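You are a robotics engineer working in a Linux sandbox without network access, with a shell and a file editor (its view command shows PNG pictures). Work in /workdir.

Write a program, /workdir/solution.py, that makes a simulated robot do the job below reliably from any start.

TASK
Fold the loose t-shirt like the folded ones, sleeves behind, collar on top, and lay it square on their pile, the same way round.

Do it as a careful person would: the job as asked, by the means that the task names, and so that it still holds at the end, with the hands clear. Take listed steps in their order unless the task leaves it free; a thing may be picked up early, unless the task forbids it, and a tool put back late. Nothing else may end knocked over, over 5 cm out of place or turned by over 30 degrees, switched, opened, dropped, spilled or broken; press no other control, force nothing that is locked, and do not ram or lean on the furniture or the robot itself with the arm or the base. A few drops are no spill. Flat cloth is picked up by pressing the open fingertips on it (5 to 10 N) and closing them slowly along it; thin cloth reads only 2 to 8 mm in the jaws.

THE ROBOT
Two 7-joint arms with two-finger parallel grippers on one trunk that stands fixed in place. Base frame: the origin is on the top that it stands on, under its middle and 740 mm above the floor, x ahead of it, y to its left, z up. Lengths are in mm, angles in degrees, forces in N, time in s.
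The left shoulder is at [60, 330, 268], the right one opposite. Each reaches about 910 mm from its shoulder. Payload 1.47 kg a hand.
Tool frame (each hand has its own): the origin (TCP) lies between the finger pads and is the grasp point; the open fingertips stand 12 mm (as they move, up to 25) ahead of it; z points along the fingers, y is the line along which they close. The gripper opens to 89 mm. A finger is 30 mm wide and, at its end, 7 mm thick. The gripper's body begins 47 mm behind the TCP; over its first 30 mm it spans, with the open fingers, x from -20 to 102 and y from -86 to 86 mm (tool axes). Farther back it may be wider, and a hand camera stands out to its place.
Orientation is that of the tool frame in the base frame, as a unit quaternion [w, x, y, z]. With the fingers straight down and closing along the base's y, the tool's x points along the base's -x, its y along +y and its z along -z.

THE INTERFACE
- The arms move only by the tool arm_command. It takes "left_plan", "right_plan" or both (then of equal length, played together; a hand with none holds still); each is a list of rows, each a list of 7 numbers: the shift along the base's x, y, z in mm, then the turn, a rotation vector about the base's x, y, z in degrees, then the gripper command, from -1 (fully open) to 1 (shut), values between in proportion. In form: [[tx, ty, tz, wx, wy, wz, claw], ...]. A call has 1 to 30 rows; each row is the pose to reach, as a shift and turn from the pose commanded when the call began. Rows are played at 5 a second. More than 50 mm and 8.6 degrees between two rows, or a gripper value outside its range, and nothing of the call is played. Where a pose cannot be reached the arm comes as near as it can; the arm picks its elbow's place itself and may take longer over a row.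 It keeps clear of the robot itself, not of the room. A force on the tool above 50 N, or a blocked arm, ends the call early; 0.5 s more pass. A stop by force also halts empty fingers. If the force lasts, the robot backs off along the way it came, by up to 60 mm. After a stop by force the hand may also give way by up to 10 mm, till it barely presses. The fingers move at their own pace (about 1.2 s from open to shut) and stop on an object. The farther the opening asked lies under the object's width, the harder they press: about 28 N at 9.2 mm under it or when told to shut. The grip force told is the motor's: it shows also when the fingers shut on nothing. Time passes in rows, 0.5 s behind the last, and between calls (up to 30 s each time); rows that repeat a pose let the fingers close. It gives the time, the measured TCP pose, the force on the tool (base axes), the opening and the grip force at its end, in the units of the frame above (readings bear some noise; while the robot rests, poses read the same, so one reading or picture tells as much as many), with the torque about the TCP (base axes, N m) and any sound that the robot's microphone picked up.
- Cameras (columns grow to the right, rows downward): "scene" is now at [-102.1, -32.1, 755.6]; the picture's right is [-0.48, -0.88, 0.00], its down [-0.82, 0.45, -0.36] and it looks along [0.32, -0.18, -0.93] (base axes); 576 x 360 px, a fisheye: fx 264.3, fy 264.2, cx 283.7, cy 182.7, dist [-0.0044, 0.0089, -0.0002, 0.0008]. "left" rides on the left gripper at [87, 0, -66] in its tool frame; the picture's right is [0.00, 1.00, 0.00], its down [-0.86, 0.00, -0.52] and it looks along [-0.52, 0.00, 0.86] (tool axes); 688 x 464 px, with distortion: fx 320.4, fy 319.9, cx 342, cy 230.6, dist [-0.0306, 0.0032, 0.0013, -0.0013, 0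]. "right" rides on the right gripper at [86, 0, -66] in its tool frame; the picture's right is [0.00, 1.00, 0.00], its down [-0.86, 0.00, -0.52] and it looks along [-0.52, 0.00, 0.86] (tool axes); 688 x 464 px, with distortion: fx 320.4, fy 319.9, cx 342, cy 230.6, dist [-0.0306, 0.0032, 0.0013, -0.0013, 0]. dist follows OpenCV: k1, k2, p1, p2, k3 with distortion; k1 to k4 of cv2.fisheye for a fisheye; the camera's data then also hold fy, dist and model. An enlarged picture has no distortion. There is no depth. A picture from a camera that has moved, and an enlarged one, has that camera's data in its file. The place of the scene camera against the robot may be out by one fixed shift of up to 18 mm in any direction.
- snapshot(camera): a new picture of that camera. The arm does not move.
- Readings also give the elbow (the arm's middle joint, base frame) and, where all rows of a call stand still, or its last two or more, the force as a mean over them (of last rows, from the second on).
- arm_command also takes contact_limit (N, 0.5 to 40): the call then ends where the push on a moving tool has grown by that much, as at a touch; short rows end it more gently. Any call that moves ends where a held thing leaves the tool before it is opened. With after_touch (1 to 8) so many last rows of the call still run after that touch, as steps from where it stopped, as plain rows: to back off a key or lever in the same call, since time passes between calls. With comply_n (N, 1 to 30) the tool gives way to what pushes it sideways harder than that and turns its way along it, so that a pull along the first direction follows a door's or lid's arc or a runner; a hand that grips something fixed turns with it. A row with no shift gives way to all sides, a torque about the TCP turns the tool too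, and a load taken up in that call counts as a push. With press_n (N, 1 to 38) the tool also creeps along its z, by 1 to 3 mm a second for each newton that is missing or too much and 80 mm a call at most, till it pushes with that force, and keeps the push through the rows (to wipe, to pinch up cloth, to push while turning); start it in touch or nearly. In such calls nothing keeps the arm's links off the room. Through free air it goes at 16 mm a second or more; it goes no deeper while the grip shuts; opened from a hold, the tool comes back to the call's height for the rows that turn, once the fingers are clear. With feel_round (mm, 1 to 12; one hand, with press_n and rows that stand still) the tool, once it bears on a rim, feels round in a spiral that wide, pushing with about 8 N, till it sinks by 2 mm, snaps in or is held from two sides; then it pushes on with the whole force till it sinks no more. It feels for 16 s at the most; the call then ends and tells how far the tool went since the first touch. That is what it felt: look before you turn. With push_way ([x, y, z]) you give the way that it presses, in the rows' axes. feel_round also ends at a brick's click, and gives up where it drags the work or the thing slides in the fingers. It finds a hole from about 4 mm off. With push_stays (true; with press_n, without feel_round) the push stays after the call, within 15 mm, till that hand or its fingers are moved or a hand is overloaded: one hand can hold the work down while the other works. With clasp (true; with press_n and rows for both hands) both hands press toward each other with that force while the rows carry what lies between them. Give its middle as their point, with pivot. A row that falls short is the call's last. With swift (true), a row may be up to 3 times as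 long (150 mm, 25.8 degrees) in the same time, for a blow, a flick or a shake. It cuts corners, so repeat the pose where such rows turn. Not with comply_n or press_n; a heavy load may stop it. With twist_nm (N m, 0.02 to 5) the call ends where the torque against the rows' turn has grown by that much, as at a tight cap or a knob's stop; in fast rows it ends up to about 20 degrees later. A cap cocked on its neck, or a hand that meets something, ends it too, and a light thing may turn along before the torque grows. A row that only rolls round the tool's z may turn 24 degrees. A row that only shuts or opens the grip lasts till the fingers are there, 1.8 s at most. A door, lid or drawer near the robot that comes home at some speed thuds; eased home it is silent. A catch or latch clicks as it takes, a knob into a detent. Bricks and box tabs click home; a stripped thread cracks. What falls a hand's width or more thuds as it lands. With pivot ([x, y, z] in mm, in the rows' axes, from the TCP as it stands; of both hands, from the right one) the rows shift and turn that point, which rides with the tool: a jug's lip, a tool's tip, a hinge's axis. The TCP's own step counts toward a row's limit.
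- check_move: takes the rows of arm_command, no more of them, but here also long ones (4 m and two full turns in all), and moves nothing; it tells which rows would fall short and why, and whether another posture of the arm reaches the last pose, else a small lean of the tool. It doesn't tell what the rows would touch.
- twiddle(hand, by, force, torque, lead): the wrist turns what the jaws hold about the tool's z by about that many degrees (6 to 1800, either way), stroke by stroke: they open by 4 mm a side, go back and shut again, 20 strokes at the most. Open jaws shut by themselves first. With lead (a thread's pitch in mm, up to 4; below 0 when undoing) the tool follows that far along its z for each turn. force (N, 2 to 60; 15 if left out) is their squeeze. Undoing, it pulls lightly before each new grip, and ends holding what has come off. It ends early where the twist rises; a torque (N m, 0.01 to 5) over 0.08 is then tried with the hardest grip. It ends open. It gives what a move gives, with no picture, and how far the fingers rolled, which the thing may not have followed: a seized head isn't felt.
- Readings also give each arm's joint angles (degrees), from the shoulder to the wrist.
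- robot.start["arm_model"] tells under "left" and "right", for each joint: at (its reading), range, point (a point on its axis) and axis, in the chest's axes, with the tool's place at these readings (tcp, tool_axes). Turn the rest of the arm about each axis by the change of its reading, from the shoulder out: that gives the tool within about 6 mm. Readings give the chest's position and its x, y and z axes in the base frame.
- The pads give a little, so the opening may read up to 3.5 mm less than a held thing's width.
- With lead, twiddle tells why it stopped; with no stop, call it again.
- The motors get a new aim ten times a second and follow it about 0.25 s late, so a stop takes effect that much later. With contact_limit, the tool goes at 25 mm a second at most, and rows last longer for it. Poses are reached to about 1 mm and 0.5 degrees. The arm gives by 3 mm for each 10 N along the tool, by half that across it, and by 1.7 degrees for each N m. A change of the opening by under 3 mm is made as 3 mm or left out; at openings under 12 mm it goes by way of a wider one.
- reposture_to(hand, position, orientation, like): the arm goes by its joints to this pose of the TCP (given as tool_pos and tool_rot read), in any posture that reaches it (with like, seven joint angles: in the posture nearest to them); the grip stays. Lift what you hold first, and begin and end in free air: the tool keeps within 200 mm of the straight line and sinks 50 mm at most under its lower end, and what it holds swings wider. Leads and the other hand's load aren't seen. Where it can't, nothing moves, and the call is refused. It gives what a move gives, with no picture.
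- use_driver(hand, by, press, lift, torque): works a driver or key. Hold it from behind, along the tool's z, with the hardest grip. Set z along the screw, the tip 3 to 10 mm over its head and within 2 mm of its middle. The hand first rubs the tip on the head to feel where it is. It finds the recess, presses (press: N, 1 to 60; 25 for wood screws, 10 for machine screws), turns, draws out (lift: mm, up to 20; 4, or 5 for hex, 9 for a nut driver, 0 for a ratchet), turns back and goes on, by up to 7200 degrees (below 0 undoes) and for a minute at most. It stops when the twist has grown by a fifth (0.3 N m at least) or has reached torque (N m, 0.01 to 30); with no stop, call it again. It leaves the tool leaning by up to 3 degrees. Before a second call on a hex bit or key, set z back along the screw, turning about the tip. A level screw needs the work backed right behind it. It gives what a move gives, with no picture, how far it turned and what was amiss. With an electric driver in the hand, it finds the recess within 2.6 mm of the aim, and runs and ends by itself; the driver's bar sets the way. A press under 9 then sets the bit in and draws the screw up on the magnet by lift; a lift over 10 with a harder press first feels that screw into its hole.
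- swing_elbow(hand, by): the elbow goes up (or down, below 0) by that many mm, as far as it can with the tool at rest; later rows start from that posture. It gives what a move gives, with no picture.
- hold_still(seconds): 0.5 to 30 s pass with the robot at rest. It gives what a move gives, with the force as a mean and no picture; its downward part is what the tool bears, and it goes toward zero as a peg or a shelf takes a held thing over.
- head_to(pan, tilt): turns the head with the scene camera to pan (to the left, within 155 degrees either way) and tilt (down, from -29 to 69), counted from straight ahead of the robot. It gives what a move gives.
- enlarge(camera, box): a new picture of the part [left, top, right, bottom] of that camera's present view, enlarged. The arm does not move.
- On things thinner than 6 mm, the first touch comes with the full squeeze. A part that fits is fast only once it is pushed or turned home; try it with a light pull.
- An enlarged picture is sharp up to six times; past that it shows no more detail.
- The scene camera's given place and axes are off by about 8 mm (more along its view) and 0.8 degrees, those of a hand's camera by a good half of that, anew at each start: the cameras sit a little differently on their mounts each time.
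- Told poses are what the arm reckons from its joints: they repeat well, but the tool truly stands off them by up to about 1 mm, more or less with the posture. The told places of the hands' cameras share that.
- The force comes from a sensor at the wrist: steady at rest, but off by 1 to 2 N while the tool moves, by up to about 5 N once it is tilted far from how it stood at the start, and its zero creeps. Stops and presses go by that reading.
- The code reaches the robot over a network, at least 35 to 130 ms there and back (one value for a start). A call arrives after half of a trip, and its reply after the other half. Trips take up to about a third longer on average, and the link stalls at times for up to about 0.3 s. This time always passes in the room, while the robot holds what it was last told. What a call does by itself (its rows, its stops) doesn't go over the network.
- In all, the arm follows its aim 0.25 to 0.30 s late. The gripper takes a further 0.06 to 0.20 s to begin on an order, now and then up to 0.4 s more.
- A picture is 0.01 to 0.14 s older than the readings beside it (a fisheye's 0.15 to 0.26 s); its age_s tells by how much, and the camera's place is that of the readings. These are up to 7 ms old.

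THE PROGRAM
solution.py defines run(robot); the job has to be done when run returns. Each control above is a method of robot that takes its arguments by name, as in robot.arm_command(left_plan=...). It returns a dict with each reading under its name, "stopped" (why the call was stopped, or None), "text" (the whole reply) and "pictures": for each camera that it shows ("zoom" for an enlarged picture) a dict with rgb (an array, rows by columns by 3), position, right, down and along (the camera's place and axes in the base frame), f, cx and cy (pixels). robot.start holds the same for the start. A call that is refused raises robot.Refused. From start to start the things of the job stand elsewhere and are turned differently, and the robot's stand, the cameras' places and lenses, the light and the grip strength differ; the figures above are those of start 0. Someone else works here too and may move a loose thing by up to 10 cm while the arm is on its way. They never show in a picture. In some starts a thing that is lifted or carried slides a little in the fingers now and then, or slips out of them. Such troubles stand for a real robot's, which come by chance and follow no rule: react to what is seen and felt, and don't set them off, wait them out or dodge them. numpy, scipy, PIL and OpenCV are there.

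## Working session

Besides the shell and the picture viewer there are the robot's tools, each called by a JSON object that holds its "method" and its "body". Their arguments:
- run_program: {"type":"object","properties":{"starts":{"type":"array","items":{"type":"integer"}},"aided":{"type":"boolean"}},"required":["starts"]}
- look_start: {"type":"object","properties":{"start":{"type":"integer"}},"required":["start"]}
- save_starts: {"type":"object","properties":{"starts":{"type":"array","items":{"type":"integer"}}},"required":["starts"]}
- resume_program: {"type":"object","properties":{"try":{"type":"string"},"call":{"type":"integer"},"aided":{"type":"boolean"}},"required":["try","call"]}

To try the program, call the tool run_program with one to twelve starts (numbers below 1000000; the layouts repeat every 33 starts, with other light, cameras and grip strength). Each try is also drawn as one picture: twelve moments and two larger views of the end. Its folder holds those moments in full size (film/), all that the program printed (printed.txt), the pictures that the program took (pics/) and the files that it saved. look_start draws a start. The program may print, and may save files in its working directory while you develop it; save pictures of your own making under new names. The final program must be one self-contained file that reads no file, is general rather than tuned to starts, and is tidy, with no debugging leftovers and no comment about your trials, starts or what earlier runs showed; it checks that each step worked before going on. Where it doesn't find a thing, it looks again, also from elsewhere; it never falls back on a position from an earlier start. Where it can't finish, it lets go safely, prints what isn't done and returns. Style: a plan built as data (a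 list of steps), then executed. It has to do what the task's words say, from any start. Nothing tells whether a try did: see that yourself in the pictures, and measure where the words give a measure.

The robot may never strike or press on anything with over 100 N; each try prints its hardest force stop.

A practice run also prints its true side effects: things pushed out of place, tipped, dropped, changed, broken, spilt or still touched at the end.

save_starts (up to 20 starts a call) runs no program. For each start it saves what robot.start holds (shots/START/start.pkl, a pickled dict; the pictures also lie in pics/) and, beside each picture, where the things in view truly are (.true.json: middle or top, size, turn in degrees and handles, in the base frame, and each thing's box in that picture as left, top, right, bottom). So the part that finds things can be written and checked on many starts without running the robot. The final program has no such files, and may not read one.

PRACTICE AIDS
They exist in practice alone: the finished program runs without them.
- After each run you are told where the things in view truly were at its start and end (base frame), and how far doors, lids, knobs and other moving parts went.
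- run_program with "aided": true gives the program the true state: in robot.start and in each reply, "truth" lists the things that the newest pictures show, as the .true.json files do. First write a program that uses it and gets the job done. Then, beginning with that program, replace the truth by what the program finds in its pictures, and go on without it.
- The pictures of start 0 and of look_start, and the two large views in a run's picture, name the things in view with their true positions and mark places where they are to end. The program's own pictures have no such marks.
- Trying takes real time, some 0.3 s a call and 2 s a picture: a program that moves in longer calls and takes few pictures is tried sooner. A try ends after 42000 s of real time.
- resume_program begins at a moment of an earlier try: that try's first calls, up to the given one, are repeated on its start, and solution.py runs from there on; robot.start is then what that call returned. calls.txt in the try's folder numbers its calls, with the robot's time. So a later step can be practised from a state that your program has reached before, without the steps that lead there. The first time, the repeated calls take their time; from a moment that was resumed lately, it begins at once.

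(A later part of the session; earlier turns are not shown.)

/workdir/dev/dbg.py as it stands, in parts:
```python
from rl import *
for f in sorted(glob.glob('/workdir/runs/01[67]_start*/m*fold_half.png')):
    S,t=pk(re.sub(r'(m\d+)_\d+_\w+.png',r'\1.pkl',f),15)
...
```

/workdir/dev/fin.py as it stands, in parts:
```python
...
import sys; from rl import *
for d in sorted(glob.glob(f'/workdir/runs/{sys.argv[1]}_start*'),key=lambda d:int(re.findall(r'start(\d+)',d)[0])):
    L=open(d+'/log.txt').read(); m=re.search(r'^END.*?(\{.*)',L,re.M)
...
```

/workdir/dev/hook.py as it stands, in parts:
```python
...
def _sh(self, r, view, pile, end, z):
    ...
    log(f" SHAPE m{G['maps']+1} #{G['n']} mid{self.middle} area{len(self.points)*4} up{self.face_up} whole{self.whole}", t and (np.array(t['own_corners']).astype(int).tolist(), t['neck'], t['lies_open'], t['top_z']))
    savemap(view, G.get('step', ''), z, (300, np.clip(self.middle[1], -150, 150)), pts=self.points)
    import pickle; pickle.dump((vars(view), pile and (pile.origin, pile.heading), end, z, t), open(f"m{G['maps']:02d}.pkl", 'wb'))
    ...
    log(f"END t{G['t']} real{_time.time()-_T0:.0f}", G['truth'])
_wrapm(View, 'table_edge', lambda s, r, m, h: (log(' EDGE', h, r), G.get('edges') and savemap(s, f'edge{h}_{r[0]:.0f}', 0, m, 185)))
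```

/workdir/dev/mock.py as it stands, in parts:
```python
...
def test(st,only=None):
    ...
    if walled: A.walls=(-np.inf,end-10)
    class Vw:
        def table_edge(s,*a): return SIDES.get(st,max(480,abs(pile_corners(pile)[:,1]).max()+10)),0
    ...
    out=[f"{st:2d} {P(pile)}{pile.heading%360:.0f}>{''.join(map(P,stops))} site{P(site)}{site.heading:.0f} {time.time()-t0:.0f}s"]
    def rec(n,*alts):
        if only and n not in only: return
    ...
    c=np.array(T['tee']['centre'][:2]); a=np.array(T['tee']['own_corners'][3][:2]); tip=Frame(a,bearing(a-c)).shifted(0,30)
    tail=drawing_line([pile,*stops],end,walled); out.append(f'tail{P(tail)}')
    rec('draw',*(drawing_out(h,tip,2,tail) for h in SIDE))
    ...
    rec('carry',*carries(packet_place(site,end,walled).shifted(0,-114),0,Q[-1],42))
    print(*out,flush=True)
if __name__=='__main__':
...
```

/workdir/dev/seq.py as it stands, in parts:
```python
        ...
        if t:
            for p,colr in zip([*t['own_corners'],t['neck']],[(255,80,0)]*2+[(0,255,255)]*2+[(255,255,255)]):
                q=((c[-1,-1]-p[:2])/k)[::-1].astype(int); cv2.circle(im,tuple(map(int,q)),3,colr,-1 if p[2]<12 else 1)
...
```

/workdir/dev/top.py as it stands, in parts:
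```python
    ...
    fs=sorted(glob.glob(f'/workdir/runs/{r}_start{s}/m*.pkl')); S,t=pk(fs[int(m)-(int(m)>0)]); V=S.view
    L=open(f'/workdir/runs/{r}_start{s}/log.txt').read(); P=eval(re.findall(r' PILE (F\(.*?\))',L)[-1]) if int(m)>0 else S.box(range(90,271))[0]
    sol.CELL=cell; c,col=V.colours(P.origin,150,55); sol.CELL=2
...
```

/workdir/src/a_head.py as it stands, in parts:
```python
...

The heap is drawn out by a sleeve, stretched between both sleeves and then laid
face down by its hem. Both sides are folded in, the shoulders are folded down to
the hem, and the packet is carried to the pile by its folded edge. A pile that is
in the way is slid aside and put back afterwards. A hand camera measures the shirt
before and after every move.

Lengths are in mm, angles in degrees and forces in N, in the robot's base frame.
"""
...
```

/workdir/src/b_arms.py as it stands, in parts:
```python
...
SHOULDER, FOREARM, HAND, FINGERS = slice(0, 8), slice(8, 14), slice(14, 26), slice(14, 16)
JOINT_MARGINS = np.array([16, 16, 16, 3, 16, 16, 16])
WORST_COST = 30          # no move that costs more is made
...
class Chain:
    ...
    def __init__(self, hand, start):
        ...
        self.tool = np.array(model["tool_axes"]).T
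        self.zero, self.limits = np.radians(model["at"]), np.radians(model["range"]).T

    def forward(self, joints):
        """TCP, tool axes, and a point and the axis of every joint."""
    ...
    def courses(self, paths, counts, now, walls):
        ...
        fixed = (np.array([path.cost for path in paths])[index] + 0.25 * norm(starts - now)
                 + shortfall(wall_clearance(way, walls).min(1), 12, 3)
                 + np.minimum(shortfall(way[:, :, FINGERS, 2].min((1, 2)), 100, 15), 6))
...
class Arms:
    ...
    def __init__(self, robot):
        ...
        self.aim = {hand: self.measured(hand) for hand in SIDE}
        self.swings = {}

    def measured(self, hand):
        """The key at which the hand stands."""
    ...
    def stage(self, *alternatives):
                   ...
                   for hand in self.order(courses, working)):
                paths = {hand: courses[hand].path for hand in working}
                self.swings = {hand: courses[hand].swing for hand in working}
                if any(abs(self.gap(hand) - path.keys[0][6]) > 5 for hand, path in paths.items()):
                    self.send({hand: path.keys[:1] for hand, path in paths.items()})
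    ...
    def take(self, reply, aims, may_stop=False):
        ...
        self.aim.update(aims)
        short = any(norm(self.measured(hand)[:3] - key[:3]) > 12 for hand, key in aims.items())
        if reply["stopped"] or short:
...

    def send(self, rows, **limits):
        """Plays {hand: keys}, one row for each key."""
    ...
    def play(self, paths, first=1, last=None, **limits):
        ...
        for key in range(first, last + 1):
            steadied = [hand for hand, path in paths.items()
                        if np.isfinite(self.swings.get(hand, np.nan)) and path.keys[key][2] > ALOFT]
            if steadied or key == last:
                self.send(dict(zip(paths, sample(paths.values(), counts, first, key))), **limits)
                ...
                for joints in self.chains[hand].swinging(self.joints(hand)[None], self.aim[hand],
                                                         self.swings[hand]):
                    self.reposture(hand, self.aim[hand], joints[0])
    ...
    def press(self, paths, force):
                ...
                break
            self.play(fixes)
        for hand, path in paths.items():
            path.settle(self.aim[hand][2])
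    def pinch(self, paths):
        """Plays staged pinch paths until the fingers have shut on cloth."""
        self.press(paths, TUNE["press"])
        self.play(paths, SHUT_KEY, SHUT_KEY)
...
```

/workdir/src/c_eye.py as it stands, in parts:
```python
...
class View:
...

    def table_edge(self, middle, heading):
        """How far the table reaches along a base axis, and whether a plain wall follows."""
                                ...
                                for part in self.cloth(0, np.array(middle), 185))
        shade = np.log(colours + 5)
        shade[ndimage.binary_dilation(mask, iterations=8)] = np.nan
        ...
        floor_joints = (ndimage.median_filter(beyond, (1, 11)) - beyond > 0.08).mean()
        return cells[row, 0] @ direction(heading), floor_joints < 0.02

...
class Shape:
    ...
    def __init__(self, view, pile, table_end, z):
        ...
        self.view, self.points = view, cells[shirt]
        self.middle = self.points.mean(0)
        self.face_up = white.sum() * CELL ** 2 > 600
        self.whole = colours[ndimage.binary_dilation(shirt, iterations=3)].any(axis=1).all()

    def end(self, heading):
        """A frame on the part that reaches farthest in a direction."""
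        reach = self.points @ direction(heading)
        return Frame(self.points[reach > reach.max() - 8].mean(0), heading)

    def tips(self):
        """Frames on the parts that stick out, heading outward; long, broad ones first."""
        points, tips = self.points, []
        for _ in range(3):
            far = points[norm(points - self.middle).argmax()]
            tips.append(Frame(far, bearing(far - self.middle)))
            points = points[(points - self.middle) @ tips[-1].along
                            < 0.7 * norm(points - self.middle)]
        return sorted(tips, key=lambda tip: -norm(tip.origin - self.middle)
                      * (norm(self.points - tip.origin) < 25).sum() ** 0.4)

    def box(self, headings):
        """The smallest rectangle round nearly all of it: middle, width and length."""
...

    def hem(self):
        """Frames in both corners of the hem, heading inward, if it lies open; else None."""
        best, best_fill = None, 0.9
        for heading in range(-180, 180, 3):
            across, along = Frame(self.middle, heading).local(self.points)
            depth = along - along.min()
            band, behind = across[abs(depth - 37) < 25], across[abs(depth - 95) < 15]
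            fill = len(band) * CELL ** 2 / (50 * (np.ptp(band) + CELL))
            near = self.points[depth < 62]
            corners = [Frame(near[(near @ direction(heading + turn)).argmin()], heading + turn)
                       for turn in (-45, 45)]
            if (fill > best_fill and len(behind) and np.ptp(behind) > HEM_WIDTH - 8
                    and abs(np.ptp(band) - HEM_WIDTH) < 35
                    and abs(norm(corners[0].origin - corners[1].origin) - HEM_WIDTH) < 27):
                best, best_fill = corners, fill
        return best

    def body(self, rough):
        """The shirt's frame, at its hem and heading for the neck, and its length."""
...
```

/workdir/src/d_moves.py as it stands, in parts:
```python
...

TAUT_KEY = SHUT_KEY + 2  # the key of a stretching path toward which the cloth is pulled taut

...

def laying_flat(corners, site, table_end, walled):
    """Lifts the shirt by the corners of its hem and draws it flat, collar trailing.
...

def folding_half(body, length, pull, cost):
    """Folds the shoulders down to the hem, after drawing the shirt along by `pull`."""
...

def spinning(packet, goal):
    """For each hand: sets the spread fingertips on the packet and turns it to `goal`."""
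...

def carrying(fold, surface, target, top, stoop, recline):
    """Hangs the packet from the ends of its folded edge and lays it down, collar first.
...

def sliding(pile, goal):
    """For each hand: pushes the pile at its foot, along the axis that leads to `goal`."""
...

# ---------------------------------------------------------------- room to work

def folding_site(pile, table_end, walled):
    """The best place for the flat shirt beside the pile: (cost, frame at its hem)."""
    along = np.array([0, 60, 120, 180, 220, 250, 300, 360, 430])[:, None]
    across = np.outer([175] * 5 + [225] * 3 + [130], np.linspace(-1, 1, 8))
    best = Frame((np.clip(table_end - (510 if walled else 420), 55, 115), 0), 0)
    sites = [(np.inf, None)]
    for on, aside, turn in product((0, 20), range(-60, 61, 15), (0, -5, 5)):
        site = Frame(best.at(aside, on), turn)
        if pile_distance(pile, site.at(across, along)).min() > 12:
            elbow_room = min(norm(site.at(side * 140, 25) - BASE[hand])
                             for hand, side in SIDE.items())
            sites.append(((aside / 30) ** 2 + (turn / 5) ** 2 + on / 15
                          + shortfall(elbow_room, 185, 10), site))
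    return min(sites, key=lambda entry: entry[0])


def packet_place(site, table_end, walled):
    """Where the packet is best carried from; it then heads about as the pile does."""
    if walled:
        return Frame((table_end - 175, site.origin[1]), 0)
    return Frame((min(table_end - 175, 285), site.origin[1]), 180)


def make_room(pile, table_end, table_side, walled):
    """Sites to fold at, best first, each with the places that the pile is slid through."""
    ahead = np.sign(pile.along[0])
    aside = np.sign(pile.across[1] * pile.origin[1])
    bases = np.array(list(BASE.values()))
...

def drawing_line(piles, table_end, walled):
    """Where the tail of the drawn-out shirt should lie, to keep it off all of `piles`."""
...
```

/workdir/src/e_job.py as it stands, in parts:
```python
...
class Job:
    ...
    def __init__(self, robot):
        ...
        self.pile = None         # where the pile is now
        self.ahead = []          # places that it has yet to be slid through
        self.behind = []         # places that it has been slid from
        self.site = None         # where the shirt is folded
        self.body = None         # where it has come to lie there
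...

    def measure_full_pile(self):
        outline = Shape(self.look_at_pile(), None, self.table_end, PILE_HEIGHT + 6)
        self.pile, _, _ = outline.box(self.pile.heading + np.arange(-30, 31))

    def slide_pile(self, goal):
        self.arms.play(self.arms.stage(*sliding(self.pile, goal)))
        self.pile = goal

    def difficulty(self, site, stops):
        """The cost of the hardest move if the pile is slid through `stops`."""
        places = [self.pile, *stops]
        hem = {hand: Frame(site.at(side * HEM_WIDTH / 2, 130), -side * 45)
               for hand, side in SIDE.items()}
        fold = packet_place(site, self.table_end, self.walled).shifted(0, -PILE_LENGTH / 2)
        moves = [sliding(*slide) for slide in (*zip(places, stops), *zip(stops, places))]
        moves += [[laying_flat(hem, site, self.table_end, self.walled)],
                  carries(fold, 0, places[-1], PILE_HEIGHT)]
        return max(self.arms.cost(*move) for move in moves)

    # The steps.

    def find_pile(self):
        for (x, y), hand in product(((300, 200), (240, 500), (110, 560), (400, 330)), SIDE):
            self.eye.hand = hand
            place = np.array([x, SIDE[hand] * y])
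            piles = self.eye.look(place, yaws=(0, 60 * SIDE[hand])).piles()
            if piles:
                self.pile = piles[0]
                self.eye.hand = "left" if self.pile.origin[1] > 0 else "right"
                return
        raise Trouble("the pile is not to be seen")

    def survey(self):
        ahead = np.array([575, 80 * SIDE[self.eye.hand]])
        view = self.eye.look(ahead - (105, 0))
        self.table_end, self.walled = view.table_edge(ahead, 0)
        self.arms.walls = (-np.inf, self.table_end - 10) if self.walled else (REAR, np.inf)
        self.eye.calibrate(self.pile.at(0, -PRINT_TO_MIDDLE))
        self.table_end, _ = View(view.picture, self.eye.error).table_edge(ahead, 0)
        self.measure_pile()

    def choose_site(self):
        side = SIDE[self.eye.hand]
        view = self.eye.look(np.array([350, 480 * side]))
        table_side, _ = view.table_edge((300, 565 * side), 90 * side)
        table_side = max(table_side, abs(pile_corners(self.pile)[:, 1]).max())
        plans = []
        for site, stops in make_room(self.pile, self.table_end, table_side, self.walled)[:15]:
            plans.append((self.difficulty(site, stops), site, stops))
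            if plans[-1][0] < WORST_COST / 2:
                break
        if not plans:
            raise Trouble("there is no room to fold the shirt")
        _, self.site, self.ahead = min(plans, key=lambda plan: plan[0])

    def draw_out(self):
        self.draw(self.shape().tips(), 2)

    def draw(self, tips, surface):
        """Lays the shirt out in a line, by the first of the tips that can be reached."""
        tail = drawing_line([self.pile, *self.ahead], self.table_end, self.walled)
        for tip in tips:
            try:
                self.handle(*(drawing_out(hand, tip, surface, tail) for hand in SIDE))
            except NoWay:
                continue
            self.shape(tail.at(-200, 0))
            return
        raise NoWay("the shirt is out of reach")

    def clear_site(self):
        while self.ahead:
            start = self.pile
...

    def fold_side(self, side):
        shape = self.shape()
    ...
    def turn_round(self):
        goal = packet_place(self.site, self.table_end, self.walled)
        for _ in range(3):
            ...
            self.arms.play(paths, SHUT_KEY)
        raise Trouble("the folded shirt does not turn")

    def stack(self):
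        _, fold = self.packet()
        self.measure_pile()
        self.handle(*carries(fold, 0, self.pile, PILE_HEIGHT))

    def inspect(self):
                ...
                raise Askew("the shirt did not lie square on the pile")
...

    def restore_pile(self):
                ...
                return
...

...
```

View /workdir/view/a.png

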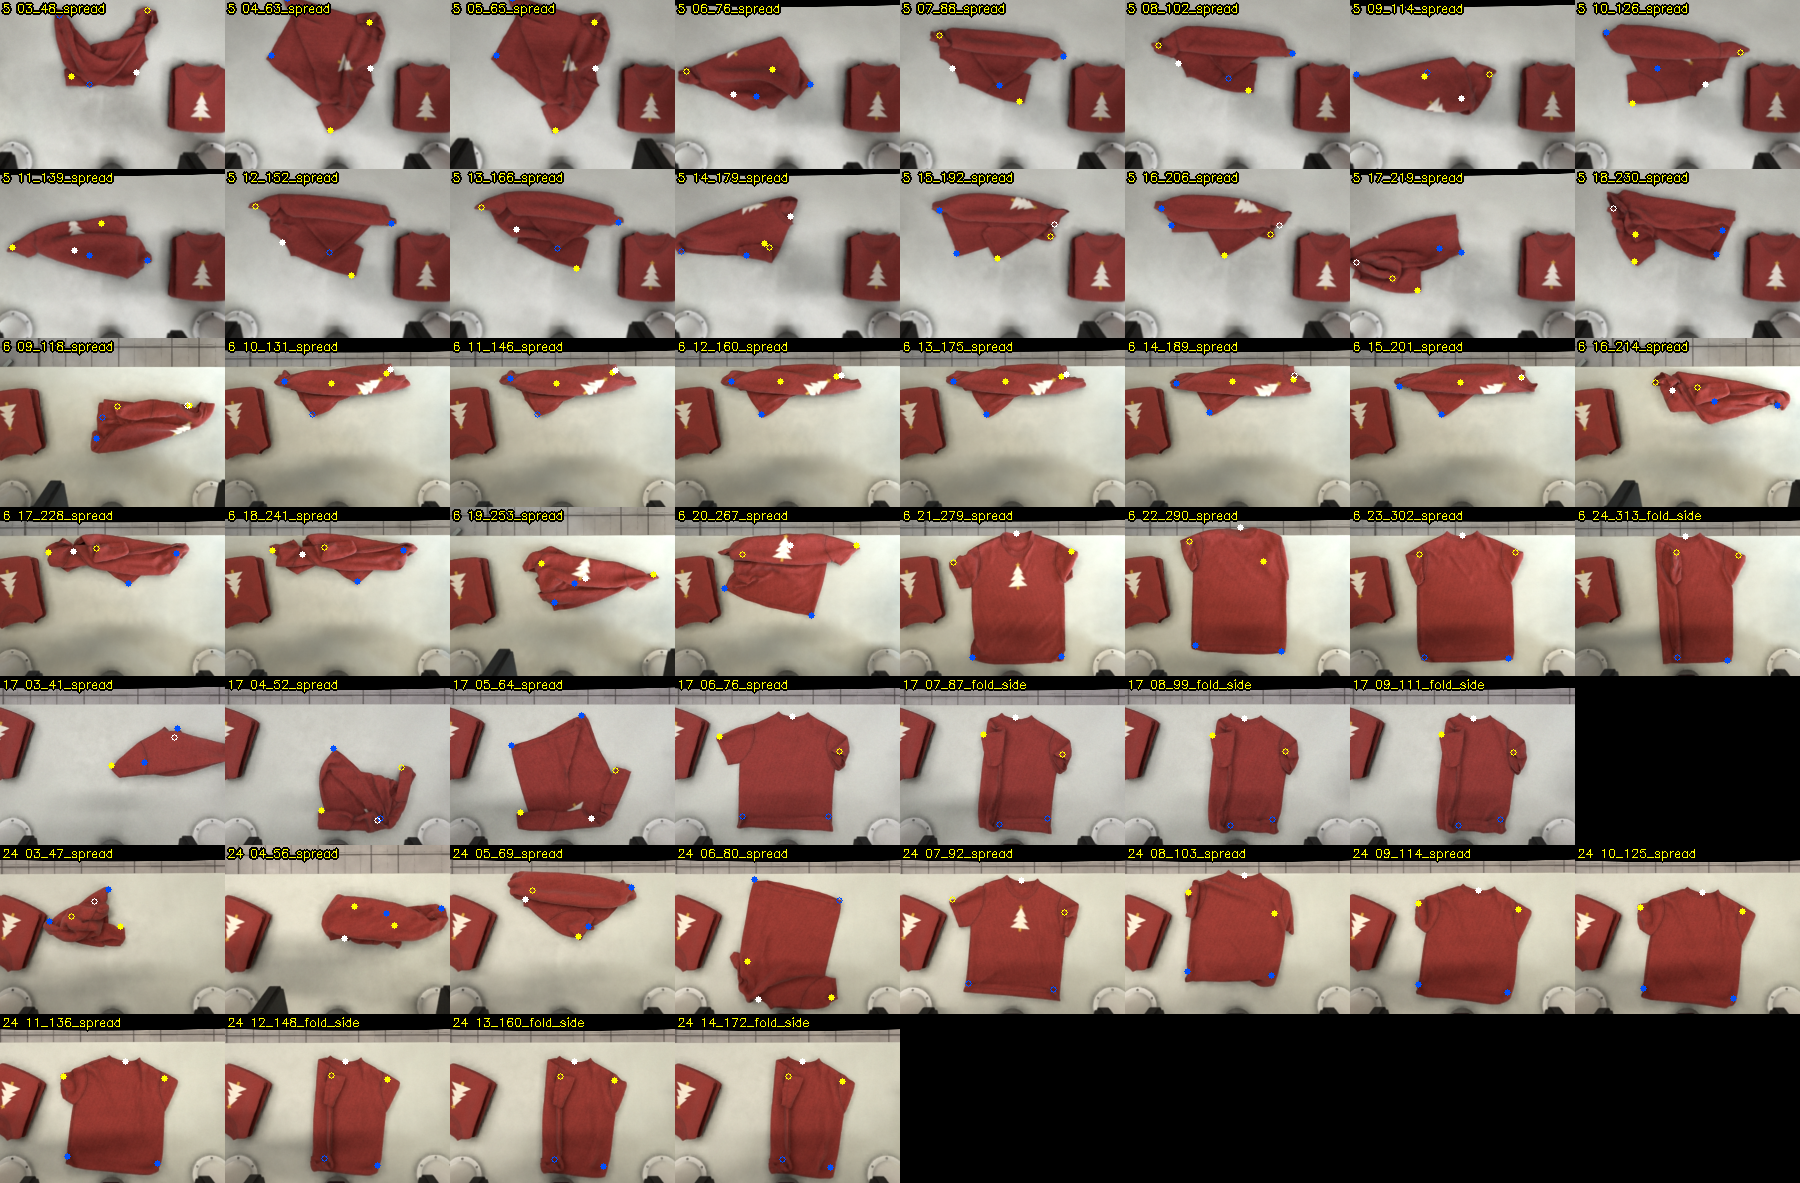

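```bash
cd /workdir/dev; cat > half.py <<'E'
import sys; from rl import *
for d in sorted(glob.glob(f'/workdir/runs/{sys.argv[1]}_start*')):
    L=open(d+'/log.txt').read()
    for f in sorted(glob.glob(d+'/m*fold_half.png')):
        m,call=map(int,re.findall(r'/m(\d+)_(\d+)',f)[0]); S0,t0=pk(f'{d}/m{m-1:02d}.pkl'); S,t=pk(f'{d}/m{m:02d}.pkl')
        if not t or not S.face_up or S0.face_up: continue
        end=pickle.load(open(f'{d}/m{m:02d}.pkl','rb'))[2]
        seg=L[L.index(f' SHAPE m{m-1} '):L.index(f' SHAPE m{m} ')]
        R=[(float(a),float(b),float(g1),float(g2)) for a,g1,b,g2 in re.findall(r'arm_ .*? l\[(-?\d+),.*? g([\d.]+).*? r\[(-?\d+),.*? g([\d.]+)',seg)]
        grip=[r for r in R if r[2]<12][0]; rel=[r for r in R if 15<r[2]<40 and r[0]<grip[0]-100][-1]
        h0=np.mean(t0['own_corners'][:2],0)[0]; h1=np.mean(t['own_corners'][:2],0)[0]; B,w,l=S.box(range(150,211)); x=S.points[:,0]
        print(d[14:],'end %.0f'%end,'x0 %.0f..%.0f'%(S0.points[:,0].min(),S0.points[:,0].max()),'grip %.0f'%np.mean(grip[:2]),grip[2:],'left at %.0f'%np.mean(rel[:2]),'hem %.0f>%.0f (%+.0f)'%(h0,h1,h1-h0),'neck %.0f>%.0f'%(t0['neck'][0],t['neck'][0]),'packet %.0f..%.0f'%(x.min(),x.max()),'box %.0fx%.0f %.0f'%(w,l,B.heading%360),'tips',[int(B.local(np.array(c[:2]))[0]) for c in t['own_corners'][2:]],'out',np.round([-min(B.local(S.points)[0]),max(B.local(S.points)[0])]))
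E
python3 half.py '01[78]'
```

```text
017_start0 end 454 x0 41..479 grip 447 (6.4, 4.0) left at 100 hem 54>114 (+60) neck 464>45 packet 32..276 box 184x233 183 tips [-99, 102] out [106. 107.]
017_start1 end 504 x0 66..502 grip 469 (6.8, 5.9) left at 92 hem 82>115 (+34) neck 488>46 packet 22..264 box 181x234 181 tips [-93, 72] out [103.  96.]
017_start16 end 504 x0 65..501 grip 470 (5.6, 7.6) left at 66 hem 79>110 (+31) neck 488>48 packet 25..265 box 182x228 181 tips [-85, 97] out [100. 104.]
017_start17 end 504 x0 69..469 grip 434 (4.8, 3.6) left at 218 hem 94>248 (+155) neck 452>185 packet 169..383 box 184x205 174 tips [-96, 87] out [102. 100.]
017_start18 end 500 x0 64..494 grip 460 (6.1, 5.2) left at 155 hem 78>196 (+118) neck 485>109 packet 92..340 box 171x237 183 tips [-78, 85] out [89. 93.]
017_start24 end 504 x0 44..456 grip 421 (6.8, 3.6) left at 172 hem 104>230 (+126) neck 438>128 packet 109..339 box 189x207 172 tips [-84, 111] out [ 98. 115.]
017_start3 end 504 x0 66..508 grip 473 (4.8, 4.1) left at 99 hem 84>148 (+64) neck 488>76 packet 63..305 box 183x229 179 tips [-68, 76] out [95. 94.]
017_start4 end 504 x0 70..498 grip 468 (4.4, 6.8) left at 96 hem 82>114 (+32) neck 490>42 packet 32..270 box 175x226 182 tips [-91, 50] out [107.  93.]
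017_start6 end 504 x0 59..499 grip 466 (5.9, 7.1) left at 152 hem 78>197 (+120) neck 483>119 packet 103..355 box 188x235 181 tips [-92, 109] out [103. 112.]
017_start6 end 504 x0 66..506 grip 476 (4.7, 4.0) left at 188 hem 80>238 (+157) neck 494>157 packet 142..398 box 185x235 184 tips [19, 76] out [97. 97.]
018_start10 end 614 x0 85..515 grip 484 (6.3, 2.2) left at 132 hem 96>158 (+62) neck 504>101 packet 79..323 box 184x221 188 tips [-83, 82] out [99. 98.]
018_start17 end 504 x0 66..502 grip 471 (6.9, 3.6) left at 194 hem 77>223 (+146) neck 488>164 packet 157..389 box 181x222 186 tips [-99, 64] out [106.  99.]
018_start24 end 504 x0 64..500 grip 468 (6.5, 3.6) left at 195 hem 77>228 (+152) neck 483>154 packet 139..389 box 192x233 187 tips [-108, 73] out [112. 102.]
018_start27 end 456 x0 36..468 grip 434 (6.5, 5.9) left at 196 hem 53>224 (+171) neck 449>155 packet 142..382 box 183x225 182 tips [-95, 106] out [101. 112.]
018_start5 end 614 x0 141..573 grip 532 (6.5, 3.6) left at 158 hem 153>179 (+26) neck 550>138 packet 120..354 box 192x217 183 tips [-93, 92] out [104. 106.]
018_start7 end 594 x0 59..497 grip 465 (4.5, 3.6) left at 74 hem 72>100 (+28) neck 483>47 packet 37..273 box 188x225 179 tips [-107, 67] out [111.  99.]
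018_start9 end 454 x0 32..468 grip 434 (6.7, 4.5) left at 192 hem 56>226 (+170) neck 454>158 packet 138..386 box 182x228 184 tips [-93, 92] out [ 96. 101.]
```

```bash
cd /workdir/dev; cat > hems.py <<'E'
import sys; from rl import *
def cands(self):
    out=[]
    for heading in range(-180, 180, 3):
        across, along = Frame(self.middle, heading).local(self.points)
        depth = along - along.min()
        band, behind = across[abs(depth - 37) < 25], across[abs(depth - 95) < 15]
        fill = len(band) * CELL ** 2 / (50 * (np.ptp(band) + CELL))
        near = self.points[depth < 62]
        corners = [near[(near @ direction(heading + turn)).argmin()] for turn in (-45, 45)]
        out.append((fill,heading,np.ptp(band),np.ptp(behind) if len(behind) else 0,norm(corners[0]-corners[1]),np.array(corners)))
    return out
for f in sorted(glob.glob(f'/workdir/runs/{sys.argv[1]}_start*/m*_spread.png')):
    p=re.sub(r'_\d+_spread.png','.pkl',f)
    try: S,t=pk(p)
    except Exception: continue
    C=[c for c in cands(S) if c[0]>.82 and 240<c[4]<345 and 240<c[2]<350]
    if not C or not t: continue
    c=max(C,key=lambda c:c[0]); H=np.array(t['own_corners'])[:2,:2]; e=min(norm(c[5]-H).max(),norm(c[5][::-1]-H).max()); h=S.hem()
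    if h and e<35 and len(sys.argv)<3: continue
    print(p[14:-4],'fill %.2f head %d band %.0f behind %.0f span %.0f'%c[:5],'err %.0f'%e,'area',len(S.points)*4//1000,'now',bool(h))
E
python3 hems.py '01[678]'
```

```text
016_start28/m03 fill 0.83 head 165 band 345 behind 330 span 292 err 260 area 48 now False
016_start3/m03 fill 0.89 head -141 band 273 behind 260 span 248 err 131 area 46 now False
017_start17/m03 fill 0.91 head -144 band 267 behind 255 span 262 err 114 area 45 now False
017_start17/m04 fill 0.94 head -3 band 276 behind 287 span 246 err 270 area 61 now False
017_start17/m06 fill 0.98 head -3 band 319 behind 316 span 320 err 49 area 129 now True
017_start22/m03 fill 0.88 head -9 band 336 behind 307 span 323 err 277 area 45 now False
017_start22/m05 fill 0.99 head -177 band 315 behind 315 span 314 err 39 area 119 now True
017_start22/m06 fill 0.99 head -177 band 315 behind 315 span 314 err 39 area 119 now True
017_start22/m07 fill 0.99 head -177 band 315 behind 315 span 314 err 39 area 119 now True
017_start22/m08 fill 0.99 head -177 band 315 behind 315 span 314 err 39 area 119 now True
017_start22/m09 fill 0.99 head -177 band 315 behind 315 span 314 err 39 area 119 now True
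017_start22/m10 fill 0.99 head -177 band 315 behind 315 span 314 err 39 area 119 now True
017_start22/m11 fill 0.99 head -177 band 315 behind 315 span 314 err 39 area 119 now True
017_start22/m12 fill 0.99 head -177 band 315 behind 315 span 314 err 39 area 119 now True
017_start22/m13 fill 0.99 head -177 band 315 behind 315 span 314 err 39 area 119 now True
017_start22/m14 fill 0.99 head -177 band 315 behind 315 span 314 err 39 area 119 now True
017_start22/m15 fill 0.99 head -177 band 315 behind 314 span 314 err 39 area 119 now True
017_start22/m16 fill 0.99 head -177 band 315 behind 315 span 314 err 39 area 119 now True
017_start24/m03 fill 0.96 head -9 band 265 behind 186 span 253 err 191 area 30 now False
017_start24/m05 fill 0.95 head -39 band 315 behind 315 span 306 err 307 area 61 now True
017_start24/m07 fill 0.98 head -6 band 322 behind 316 span 322 err 38 area 131 now True
017_start5/m03 fill 0.92 head -78 band 273 behind 182 span 259 err 75 area 54 now False
017_start5/m04 fill 0.85 head 171 band 348 behind 339 span 326 err 317 area 108 now False
017_start5/m05 fill 0.82 head 171 band 348 behind 338 span 326 err 318 area 108 now False
017_start5/m06 fill 0.86 head -24 band 346 behind 347 span 335 err 270 area 63 now False
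017_start5/m07 fill 0.87 head -18 band 285 behind 330 span 287 err 206 area 66 now False
017_start5/m10 fill 0.87 head 3 band 274 behind 333 span 275 err 250 area 78 now False
017_start5/m12 fill 0.88 head -15 band 279 behind 328 span 282 err 213 area 75 now False
017_start5/m13 fill 0.84 head -21 band 333 behind 397 span 334 err 238 area 70 now False
017_start5/m15 fill 0.83 head -168 band 278 behind 366 span 275 err 255 area 62 now False
017_start5/m16 fill 0.84 head 21 band 278 behind 278 span 267 err 399 area 50 now False
017_start5/m17 fill 0.83 head -18 band 287 behind 277 span 282 err 330 area 64 now False
017_start5/m18 fill 0.92 head -69 band 265 behind 237 span 264 err 412 area 70 now False
017_start6/m03 fill 0.85 head -147 band 276 behind 273 span 258 err 112 area 43 now False
017_start6/m09 fill 0.83 head 3 band 280 behind 383 span 278 err 242 area 49 now False
018_start17/m03 fill 0.88 head 171 band 305 behind 309 span 288 err 290 area 46 now False
018_start24/m03 fill 0.90 head -144 band 270 behind 298 span 263 err 131 area 43 now False
018_start27/m03 fill 0.94 head -147 band 264 behind 305 span 250 err 111 area 43 now False
018_start27/m04 fill 0.91 head -144 band 269 behind 291 span 257 err 114 area 43 now False
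018_start27/m05 fill 0.90 head -141 band 270 behind 270 span 258 err 112 area 42 now False
018_start30/m04 fill 0.97 head -6 band 301 behind 358 span 276 err 9 area 58 now False
018_start30/m05 fill 0.96 head -21 band 348 behind 359 span 329 err 332 area 57 now False
018_start30/m08 fill 0.86 head 90 band 282 behind 304 span 274 err 73 area 59 now False
018_start30/m10 fill 0.96 head -12 band 349 behind 390 span 327 err 331 area 59 now False
018_start30/m11 fill 0.83 head 168 band 338 behind 383 span 340 err 190 area 37 now False
018_start30/m13 fill 0.88 head -6 band 322 behind 383 span 324 err 283 area 52 now False
018_start30/m15 fill 0.86 head -3 band 349 behind 374 span 316 err 322 area 53 now False
018_start30/m16 fill 0.89 head -180 band 346 behind 246 span 334 err 261 area 45 now False
018_start30/m17 fill 0.85 head -171 band 333 behind 372 span 331 err 269 area 38 now False
018_start30/m18 fill 0.96 head 3 band 312 behind 247 span 299 err 237 area 67 now False
018_start30/m19 fill 0.94 head 177 band 341 behind 238 span 319 err 259 area 59 now False
```

```bash
cd /workdir/dev; cp -r ../src /workdir/dev/src018; python3 - <<'E'
from sub import sub
sub('src/a_head.py',
 ('The heap is drawn out','Lengths are in','''The heap is drawn out by a sleeve, stretched between both sleeves and then laid
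face down by its hem. Both sides are folded in, the shoulders are folded down to
the hem, and the packet is carried to the pile by its folded edge. A pile that is
in the way or out of both hands' reach is slid aside under the fingertips and put
back afterwards. A hand camera measures the shirt before and after every move.

'''))
sub('src/b_arms.py',
 ('[16, 16, 16, 3, 16, 16, 16]','[16, 16, 32, 3, 16, 16, 16]'),
 ('''np.radians(model["range"]).T
''','''np.radians(model["range"]).T
        self.shunned = []        # postures from which a move has not gone as planned
'''),
 ('''                 + shortfall(wall_clearance(way''','''                 + sum(8 * (norm(starts - posture) < 0.6) for posture in self.shunned)
                 + shortfall(wall_clearance(way'''),
 ('''        self.swings = {}

    def measured''','''        self.courses = {}

    def measured'''),
 ('''                paths = {hand: courses[hand].path for hand in working}
                self.swings = {hand: courses[hand].swing for hand in working}
''','''                self.courses = {hand: courses[hand] for hand in working}
                paths = {hand: courses[hand].path for hand in working}
'''),
 ('''        short = any(''','''    def send(''','''        short = [hand for hand, key in aims.items() if norm(self.measured(hand)[:3] - key[:3]) > 12]
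        if reply["stopped"] or short:
            self.aim.update({hand: self.measured(hand) for hand in aims})
            if may_stop:
                return
            for hand in set(short) & set(self.courses):
                if "left the tool" not in (reply["stopped"] or ""):
                    self.chains[hand].shunned.append(self.courses[hand].start)
            raise Trouble(reply["stopped"] or "a hand fell short of its aim")

'''),
 ('''            steadied = [hand for''','''            if steadied or''','''            steadied = [hand for hand, course in self.courses.items() if hand in paths
                        and np.isfinite(course.swing) and paths[hand].keys[key][2] > ALOFT]
'''),
 ('self.swings[hand]):','self.courses[hand].swing):'),
 ('''        self.swings = {}
        held''','''        self.courses = {}
        held'''),
 ('''            self.play(fixes)
''','''            if any(self.aim[hand][2] < paths[hand].keys[SHUT_KEY][2] - 22 for hand in fixes):
                raise Trouble("the fingertips found nothing to bear on")
            self.play(fixes)
'''),
 ('TUNE["press"]','7'),
)
sub('src/c_eye.py',
 ('    def table_edge(','        shade = np.log','''    def table_edge(self, middle):
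        """How far ahead the table ends, near `middle`, and whether a plain wall follows."""
        cells, mask, colours = self.cloth(0, middle, 185)
'''),
 ('cells[row, 0] @ direction(heading)','cells[row, 0, 0]'),
 ('''        self.middle = self.points.mean(0)
''','''        self.middle = self.points.mean(0)
        self.supported = self.points[self.points[:, 0] < max(table_end - 20, self.middle[0])]
'''),
 ('    def end(self','    def box(','''    def end(self, heading):
        """A frame on the part on the table that reaches farthest in a direction."""
        reach = self.supported @ direction(heading)
        return Frame(self.supported[reach > reach.max() - 8].mean(0), heading)

    def tips(self):
        """Frames on the parts that stick out, heading outward; long, broad ones first."""
        points, tips = self.supported, []
        while len(points) and len(tips) < 3:
            far = points[norm(points - self.middle).argmax()]
            tips.append(Frame(far, bearing(far - self.middle)))
            points = points[(points - self.middle) @ tips[-1].along
                            < 0.7 * norm(points - self.middle)]
        return sorted(tips, key=lambda tip: -norm(tip.origin - self.middle)
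                      * (norm(self.points - tip.origin) < 25).sum() ** 0.4)

'''),
 ('    def hem(self','    def body(','''    def hem(self):
        """Frames in both corners of the hem, heading outward, if it lies open; else None."""
        best, best_fill = None, 0.9
        for heading in range(-180, 180, 3):
            across, along = Frame(self.middle, heading).local(self.points)
            depth = along.max() - along
            band, behind = across[abs(depth - 37) < 25], across[abs(depth - 95) < 15]
            fill = len(band) * CELL ** 2 / (50 * (np.ptp(band) + CELL))
            near = self.points[depth < 62]
            corners = [Frame(near[(near @ direction(heading + turn)).argmax()], heading + turn)
                       for turn in (-45, 45)]
            if (fill > best_fill and len(behind) and np.ptp(behind) > HEM_WIDTH - 8
                    and abs(np.ptp(band) - HEM_WIDTH - 5) < 30
                    and abs(norm(corners[0].origin - corners[1].origin) - HEM_WIDTH + 5) < 35):
                best, best_fill = corners, fill
        return best if len(self.points) * CELL ** 2 > 52000 else None

'''),
)
sub('src/d_moves.py',
 ('TAUT_KEY = SHUT_KEY + 2  # the key of a stretching path toward which the cloth is pulled taut',
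  'TAUT_KEY = SHUT_KEY + 2  # toward this key, stretching and laying pull the cloth taut'),
 ('def laying_flat(','def folding_half(','''def laying_flat(tips, site, table_end, walled):
    """Lifts the shirt by two neighbouring corners and draws it flat, the rest trailing.

    Where there is no wall, it is drawn in over the table's edge.
    """
    line = tips["left"].origin - tips["right"].origin
    span, turn = np.clip(norm(line) - 50, 210, 260), wrap(site.heading + 90 - bearing(line))
    end = table_end - site.origin[0]
    if walled:
        way = [(end - 55, 435, 25), (end - 65, 395, 25), (355, 365, 10), (130, 125, -10)]
    else:
        way = [(end + 50, 395, 15), (end + 50, 175, 0), (end - 60, 55, 0)]
    options = {hand: [] for hand in SIDE}
    yaws, tilts = (90, -90, 60, -60, 120, -120), (0, 15, -15)
    for (hand, side), yaw, tilt in product(SIDE.items(), yaws, tilts):
        tip = tips[hand]
        path = pinch_path(tip.at(0, -18), tip.heading + yaw, tilt * direction(tip.heading + yaw),
                          cost=abs(tilt) / 5 + abs(abs(yaw) - 90) / 7)
        path.to(site.at(side * span / 2, 260), 425, turn, (0, 0))
        path.to(site.at(side * 141, 260), pace=4.5)
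        for along, z, lean in way:
            path.to(site.at(side * 142, along), z, lean=lean * site.along)
        path.to(site.at(side * 143, 24), 15, lean=-22 * site.along)
        options[hand].append(path.release(10 * site.along))
    return options


def folding_side(body, side, half_width):
    """Folds one side of the shirt, held at sleeve and hem, on to the back."""
    options = {hand: [] for hand in SIDE}
    for (hand, hand_side), flip, tilt in product(SIDE.items(), (0, 180), (0, -12, 12, -20)):
        across, along, slack = TUNE["sleeve"] if hand_side == side else (half_width - 16, 35, 10)
        target = PILE_WIDTH + slack - across
        path = pinch_path(body.at(side * across, along), body.heading + flip, tilt * body.along,
                          cost=abs(tilt) / 5)
        path.arc(body.at(side * target, along), 13, 0.44 * (across - target), 8)
        options[hand].append(path.release())
    return options


'''),
 ('def spinning(','def carrying(','''def sliding(way, surface):
    """For each hand: sets the spread fingertips on the first frame and leads it along `way`."""
    paths = []
    for yaw in (0, 90, 180, -90):
        path = Path(way[0].origin, surface + HOVER, way[0].heading + yaw, cost=yaw % 180 / 45)
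        path.to(z=surface - 3).to(z=surface - 13, rows=2)
        for last, place in zip(way, way[1:]):
            path.to(place.origin, turn=wrap(place.heading - last.heading), pace=18)
        paths.append(path.to(z=surface + HOVER))
    return [{hand: paths} for hand in SIDE]


def turning_round(packet, goal):
    """Slides the packet to `goal` while it turns, either way round."""
    middle, half = (packet.origin + goal.origin) / 2, (packet.heading + goal.heading) / 2
    return [options for turn in (0, 180)
            for options in sliding([packet, Frame(middle, half + turn), goal], 8)]


'''),
 ('def sliding(pile, goal)','def drawing_line(','''# ---------------------------------------------------------------- room to work

def folding_site(table_end, walled):
    """The frame at the hem of the flat shirt."""
    return Frame((np.clip(table_end - (505 if walled else 420), 55, 115), 0), 0)


def packet_place(table_end, walled):
    """Where the packet is best carried from; it then heads about as the pile does."""
    if walled:
        return Frame((table_end - 175, 0), 0)
    return Frame((min(table_end - 175, 285), 0), 180)


def berth(pile):
    """The nearest place for the pile beside the flat shirt that both hands can reach."""
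    x, y = pile.origin
    square = 180 * round(pile.heading / 180)
    return Frame((np.clip(x, *TUNE["bx"]), np.sign(y) * np.clip(abs(y), 355, 385)),
                 square + np.clip(pile.heading - square, -8, 8))


def way_round_base(start, goal):
    """A way between two places of the pile that keeps it clear of the arm's base."""
    near, far = sorted((start, goal), key=lambda place: place.origin[0])
    return [start, Frame((far.origin[0], near.origin[1]), near.heading), goal]


'''),
 ('def drawing_line(',None,'''def drawing_line(pile, table_end, walled):
    """Where the tail of the drawn-out shirt should lie, to keep it off the pile."""
    lines = []
    for x, y in product(range(250, int(table_end) - (150 if walled else 100), 20),
                        range(30, 311, 20)):
        tail = Frame((x, y), 0)
        line = tail.at(np.linspace(0, -400, 12), -25)
        reach = min(norm(line - base).min() for base in BASE.values())
        lines.append((abs(x - 330) / 40 + abs(y - 150) / 100 + shortfall(reach, 300, 15)
                      + shortfall(pile_distance(pile, line).min(), 130, 15), tail))
    return min(lines, key=lambda line: line[0])[1]


'''),
)
E
cat > ../src/tune.py <<'E'
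TUNE=dict(sleeve=(170,335,27),grip=32,across=78,hgap=50,apart=3,land=15,hz=22,away=25,wipe=1,cacross=76,capart=2,cwipe=0,inset=14,gap=56,recline=20,slip=15,stop=18,drop=20,
          leans=((0,20),(0,0),(0,-20),(25,20),(45,20),(25,0),(45,0)),bx=(315,345),back=14)


E
sed -n 1,40p ../src/d_moves.py | head -5
```

```text
# ---------------------------------------------------------------- moves
# Each function gives {hand: paths}: the ways in which one move can be made.

def shared_out(pair):
    """The ways in which the hands can share two frames without crossing."""
```

```bash
cd /workdir/dev; python3 - <<'E'
from sub import sub
sub('src/e_job.py',
 ('        self.ahead = []  ','        self.site = None','''        self.home = None         # where it stood, once it has been slid from there
'''),
 ('    def measure_full_pile(','    # The steps.','''    def measure_full_pile(self):
        outline = Shape(self.look_at_pile(), None, self.table_end, PILE_HEIGHT + 6)
        self.pile, _, _ = outline.box(self.pile.heading + np.arange(-40, 41))

    def slide(self, alternatives, force):
        """Presses the fingertips on something with `force` and slides it over the table."""
        self.seen = None
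        paths = self.arms.stage(*alternatives)
        self.arms.press(paths, force)
        self.arms.play(paths, SHUT_KEY)

    def slide_pile(self, goal, surface, force, measure):
        """Slides the pile until it is seen to stand at `goal`."""
        for _ in range(4):
            if (norm(self.pile.origin - goal.origin) < 20
                    and abs(wrap(self.pile.heading - goal.heading)) < 10):
                return
            self.home = self.home or self.pile
            try:
                self.slide(sliding(way_round_base(self.pile, goal), surface), force)
                self.pile = goal
            except NoWay:
                raise
            except Trouble:
                hand, = self.arms.courses
                self.pile = Frame(self.arms.aim[hand][:2], self.pile.heading)
                self.arms.let_go()
            measure()
        raise Trouble("the pile does not slide")

    def lay(self, *pairs):
        return [laying_flat(tips, self.site, self.table_end, self.walled)
                for pair in pairs for tips in shared_out(pair)]

    def stretch(self, pair):
        return [stretching(tips, self.site, self.table_end) for tips in shared_out(pair)]

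    def draw(self, tip, surface=2):
        tail = drawing_line(self.pile, self.table_end, self.walled)
        return [drawing_out(hand, tip, surface, tail) for hand in SIDE]

    def spreading_moves(self, shape, last):
        """The moves that suit how the shirt lies, best first, each with its kind.

        Drawing the shirt out brings two of its far ends to light; stretching these lets a
        third hang free; laying it by two neighbours opens the hem.
        """
        hem = shape.hem()
        if hem and last == "hem laid" and shape.face_up:
            yield "laid", self.lay(*([corner, shape.end(hem[0].heading + 45 + turn)]
                                     for corner, turn in zip(hem, (-120, 120))))
        if hem and last != "hem laid":
            yield "hem laid", self.lay(hem)
        if hem:
            yield "stretched", self.stretch([shape.end(hem[0].heading + 45 + turn)
                                             for turn in (90, -90)])
        elif last == "stretched":
            lowest = shape.end(180)
            near, far = sorted((shape.end(90), shape.end(-90)),
                               key=lambda end: norm(end.origin - lowest.origin))
            if norm(near.origin - lowest.origin) > 150:
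                yield "laid", self.lay([lowest, near])
            yield "stretched", self.stretch([lowest, far])
        elif last == "drawn":
            line, width, length = shape.box(range(45, 136, 5))
            if max(width, length) > 330:
                yield "stretched", self.stretch([
                    shape.end(line.heading + 90 * (width > length) + turn) for turn in (0, 180)])
        for tip in shape.tips():
            yield "drawn", self.draw(tip)

    def lies_flat(self, shape, allowance):
        self.body, length = shape.body(self.site)
        wanted = min(SHIRT_LENGTH - 6, self.table_end + 15 - self.body.origin[0]) - allowance
        sides = [shape.edge(self.body, side, 40, 340) for side in (1, -1)]
        return length > wanted and all(edge.min() > 135 and edge.max() > 205 - 4 * allowance
                                       for edge in sides)

'''),
 ('    def survey(','    def fold_side(','''    def survey(self):
        ahead = np.array([575, 80 * SIDE[self.eye.hand]])
        view = self.eye.look(ahead - (105, 0))
        self.table_end, self.walled = view.table_edge(ahead)
        self.arms.walls = (-np.inf, self.table_end - 10) if self.walled else (REAR, np.inf)
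        self.eye.calibrate(self.pile.at(0, -PRINT_TO_MIDDLE))
        self.table_end, _ = View(view.picture, self.eye.error).table_edge(ahead)
        self.site = folding_site(self.table_end, self.walled)
        self.measure_pile()

    def clear_site(self):
        if abs(pile_corners(self.pile)[:, 1]).min() < 245:
            self.fetch_pile()

    def fetch_pile(self):
        self.measure_pile()
        self.slide_pile(berth(self.pile), PILE_HEIGHT, 18, self.measure_pile)

    def spread(self):
        """Works toward a flat shirt. A move that fails twice gives way to the next best."""
        last, misses, lays = None, 0, 0
        for _ in range(45):
            shape = self.shape()
            if last == "hem laid" and shape.hem() and not shape.face_up:
                if self.lies_flat(shape, 4 * lays):
                    return
                lays += 1
            for kind, alternatives in list(self.spreading_moves(shape, last))[misses // 2:]:
                try:
                    self.handle(*alternatives, taut=kind != "drawn")
                except NoWay:
                    continue
                except Trouble as trouble:
                    print(f"The shirt was not {kind}: {trouble}.")
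                    self.arms.let_go()
                    misses += 1
                else:
                    last, misses = kind, 0
                break
            else:
                raise Undone("the shirt is out of reach")
        raise Undone("the shirt will not lie flat")

'''),
 ('        goal = packet_place(','        raise Trouble("the folded shirt does not turn','''        goal = packet_place(self.table_end, self.walled)
        for _ in range(4):
            middle, _ = self.packet()
            if abs(wrap(middle.heading - goal.heading)) < 20:
                return
            self.slide(turning_round(middle, goal), 5)
'''),
 ('packet_place(self.site, self.table_end, self.walled)','packet_place(self.table_end, self.walled)'),
 ('        self.draw([Frame(','        raise Undone("the shirt came','''        self.handle(*(options for heading in (0, 90, -90)
                      for options in self.draw(Frame(self.pile.origin, heading), PILE_HEIGHT + 8)))
'''),
 ('        for _ in range(6):\n            if not self.behind','    def withdraw','''        if self.home:
            self.slide_pile(self.home, PILE_HEIGHT + 8, TUNE["back"], self.measure_full_pile)

'''),
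 ('    ("choose where','    ("spread the','''    ("make room to fold", Job.clear_site, ()),
'''),
 ('''    ("lay the shirt on''','''    ("bring the pile within reach", Job.fetch_pile, ()),
    ("lay the shirt on'''),
 ('''        _, fold = self.packet()
        self.measure_pile()
''','''        _, fold = self.packet()
'''),
 ('Askew: Job.stack','Askew: Job.fetch_pile'),
)
sub('dev/hook.py',("_wrapm(View, 'table_edge', lambda s, r, m, h: (log(' EDGE', h, r), G.get('edges') and savemap(s, f'edge{h}_{r[0]:.0f}', 0, m, 185)))","_wrapm(View, 'table_edge', lambda s, r, m: log(' EDGE', r))\n_wrapm(Job, 'measure_full_pile', _mp)"),
 ("    savemap(view, G.get('step', ''), z, (300,","    if t and z > 40: log(' FULL', G['truth'])\n    savemap(view, G.get('step', ''), z, (300,"))
s=open('mock.py').read()
a=s.index('    class Vw:'); b=s.index('    def rec(')
s=s[:a]+'''    park(A); site=J.site=folding_site(end,walled); B=berth(pile); early=abs(pile_corners(pile)[:,1]).min()<245
    out=[f"{st:2d} {P(pile)}{pile.heading%360:.0f}>{P(B)}{B.heading%360:.0f}{'*'*int(early)} site{P(site)}"]
'''+s[b:]
a=s.index('    tail=drawing_line'); b=s.index("    print(*out")
s=s[:a]+'''    J.pile=B if early else pile; tail=drawing_line(J.pile,end,walled); out.append(f'tail{P(tail)}')
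    rec('draw',*J.draw(tip))
    rec('slide',*sliding(way_round_base(pile,B),42)); rec('back',*sliding(way_round_base(B,pile),50))
    rec('str',stretching({'left':Frame(tail.at(0,-80),100),'right':Frame(tail.at(-410,0),-80)},site,end))
    far=min(end-45,450)
    rec('lay',*J.lay([Frame((far-230,s*152),s*135) for s in (1,-1)]))
    rec('tiplay',*J.lay([Frame((far-230,70),180),Frame((far,255),90)])); rec('sidelay',*J.lay([Frame((site.origin[0]+10,152),135),Frame((site.origin[0]+320,152),45)]))
    rec('farlay',*J.lay([Frame((far,s*152),s*45) for s in (1,-1)]))
    for s in(1,-1): rec('side',folding_side(site,s,152))
    rec('half',*(folding_half(site,436,p,c) for c,p in enumerate(np.linspace(max(min(end-60,400)-site.origin[0]-208,10),10,4))))
    rec('turn',*J.lay(*([Frame(site.at(s*152,0),s*135),Frame(site.at(s*235,325),s*60)] for s in(1,-1))))
    if walled: rec('spin',*turning_round(Frame(site.at(0,120),180),packet_place(end,walled)))
    rec('carry',*carries(packet_place(end,walled).shifted(0,-114),0,B,42))
'''+s[b:]
open('mock.py','w').write(s)
E
bash build.sh; export OMP_NUM_THREADS=1 OPENBLAS_NUM_THREADS=1; (V=12 python3 mock.py 0 3 11 > m1.txt &  V=12 python3 mock.py 5 7 > m2.txt; wait); cat m1.txt m2.txt
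```

```text
 0 (274,341)193>(315,355)188* site(55,0) tail(350,130) slide:27l 
   left c27.3 swnan yaw13 pc0.0 q0[ 128.   71. -142.  161.   36.   87.  -28.]: wall=4.0(c20 key1) | mast=10.6(c8 key0)
 back:35l!!! 
   left c34.9 swnan yaw8 pc0.0 q0[-64. -65.  45. 154.  40.  85. -38.]: mast=-1.5(c35 key5) | wall=10.6(c8 key5)
 lay:8 carry:7/1.6/3.3
 3 (198,157)189>(315,355)188* site(84,0) tail(370,130) slide:6l carry:8/1.6/3.3
11 (271,268)193>(315,355)188* site(55,0) tail(350,130) str:6 lay:14 
   left c7.2 swnan yaw-135 pc0.0 q0[-72.  69. 132. 163. -45.  80. -40.]: 
   right c7.2 swnan yaw135 pc0.0 q0[-72.  69. 132. 163. -45.  80. -40.]: 
 carry:7/1.6/3.3
 5 (275,-282)357>(315,-355)357* site(115,0) tail(370,270) farlay:9/4.3/4.3 carry:6/3.4/1.6
 7 (106,-542)359>(315,-385)359 site(87,0) tail(370,150) sidelay:7/3.0 farlay:9/4.3/4.3 half:14/3.0/4.9 
   left c4.2 swnan yaw90 pc3.0 q0[-79. -47.  93. 115.  55.  72.  82.]: 
   right c10.0 swnan yaw-75 pc4.9 q0[ 72.  13. -46. 118.  17.  53.  92.]: lim=0.7(c2 key19 q[ 92. -49.  -9. 165.  -7.  60. 164.])
```

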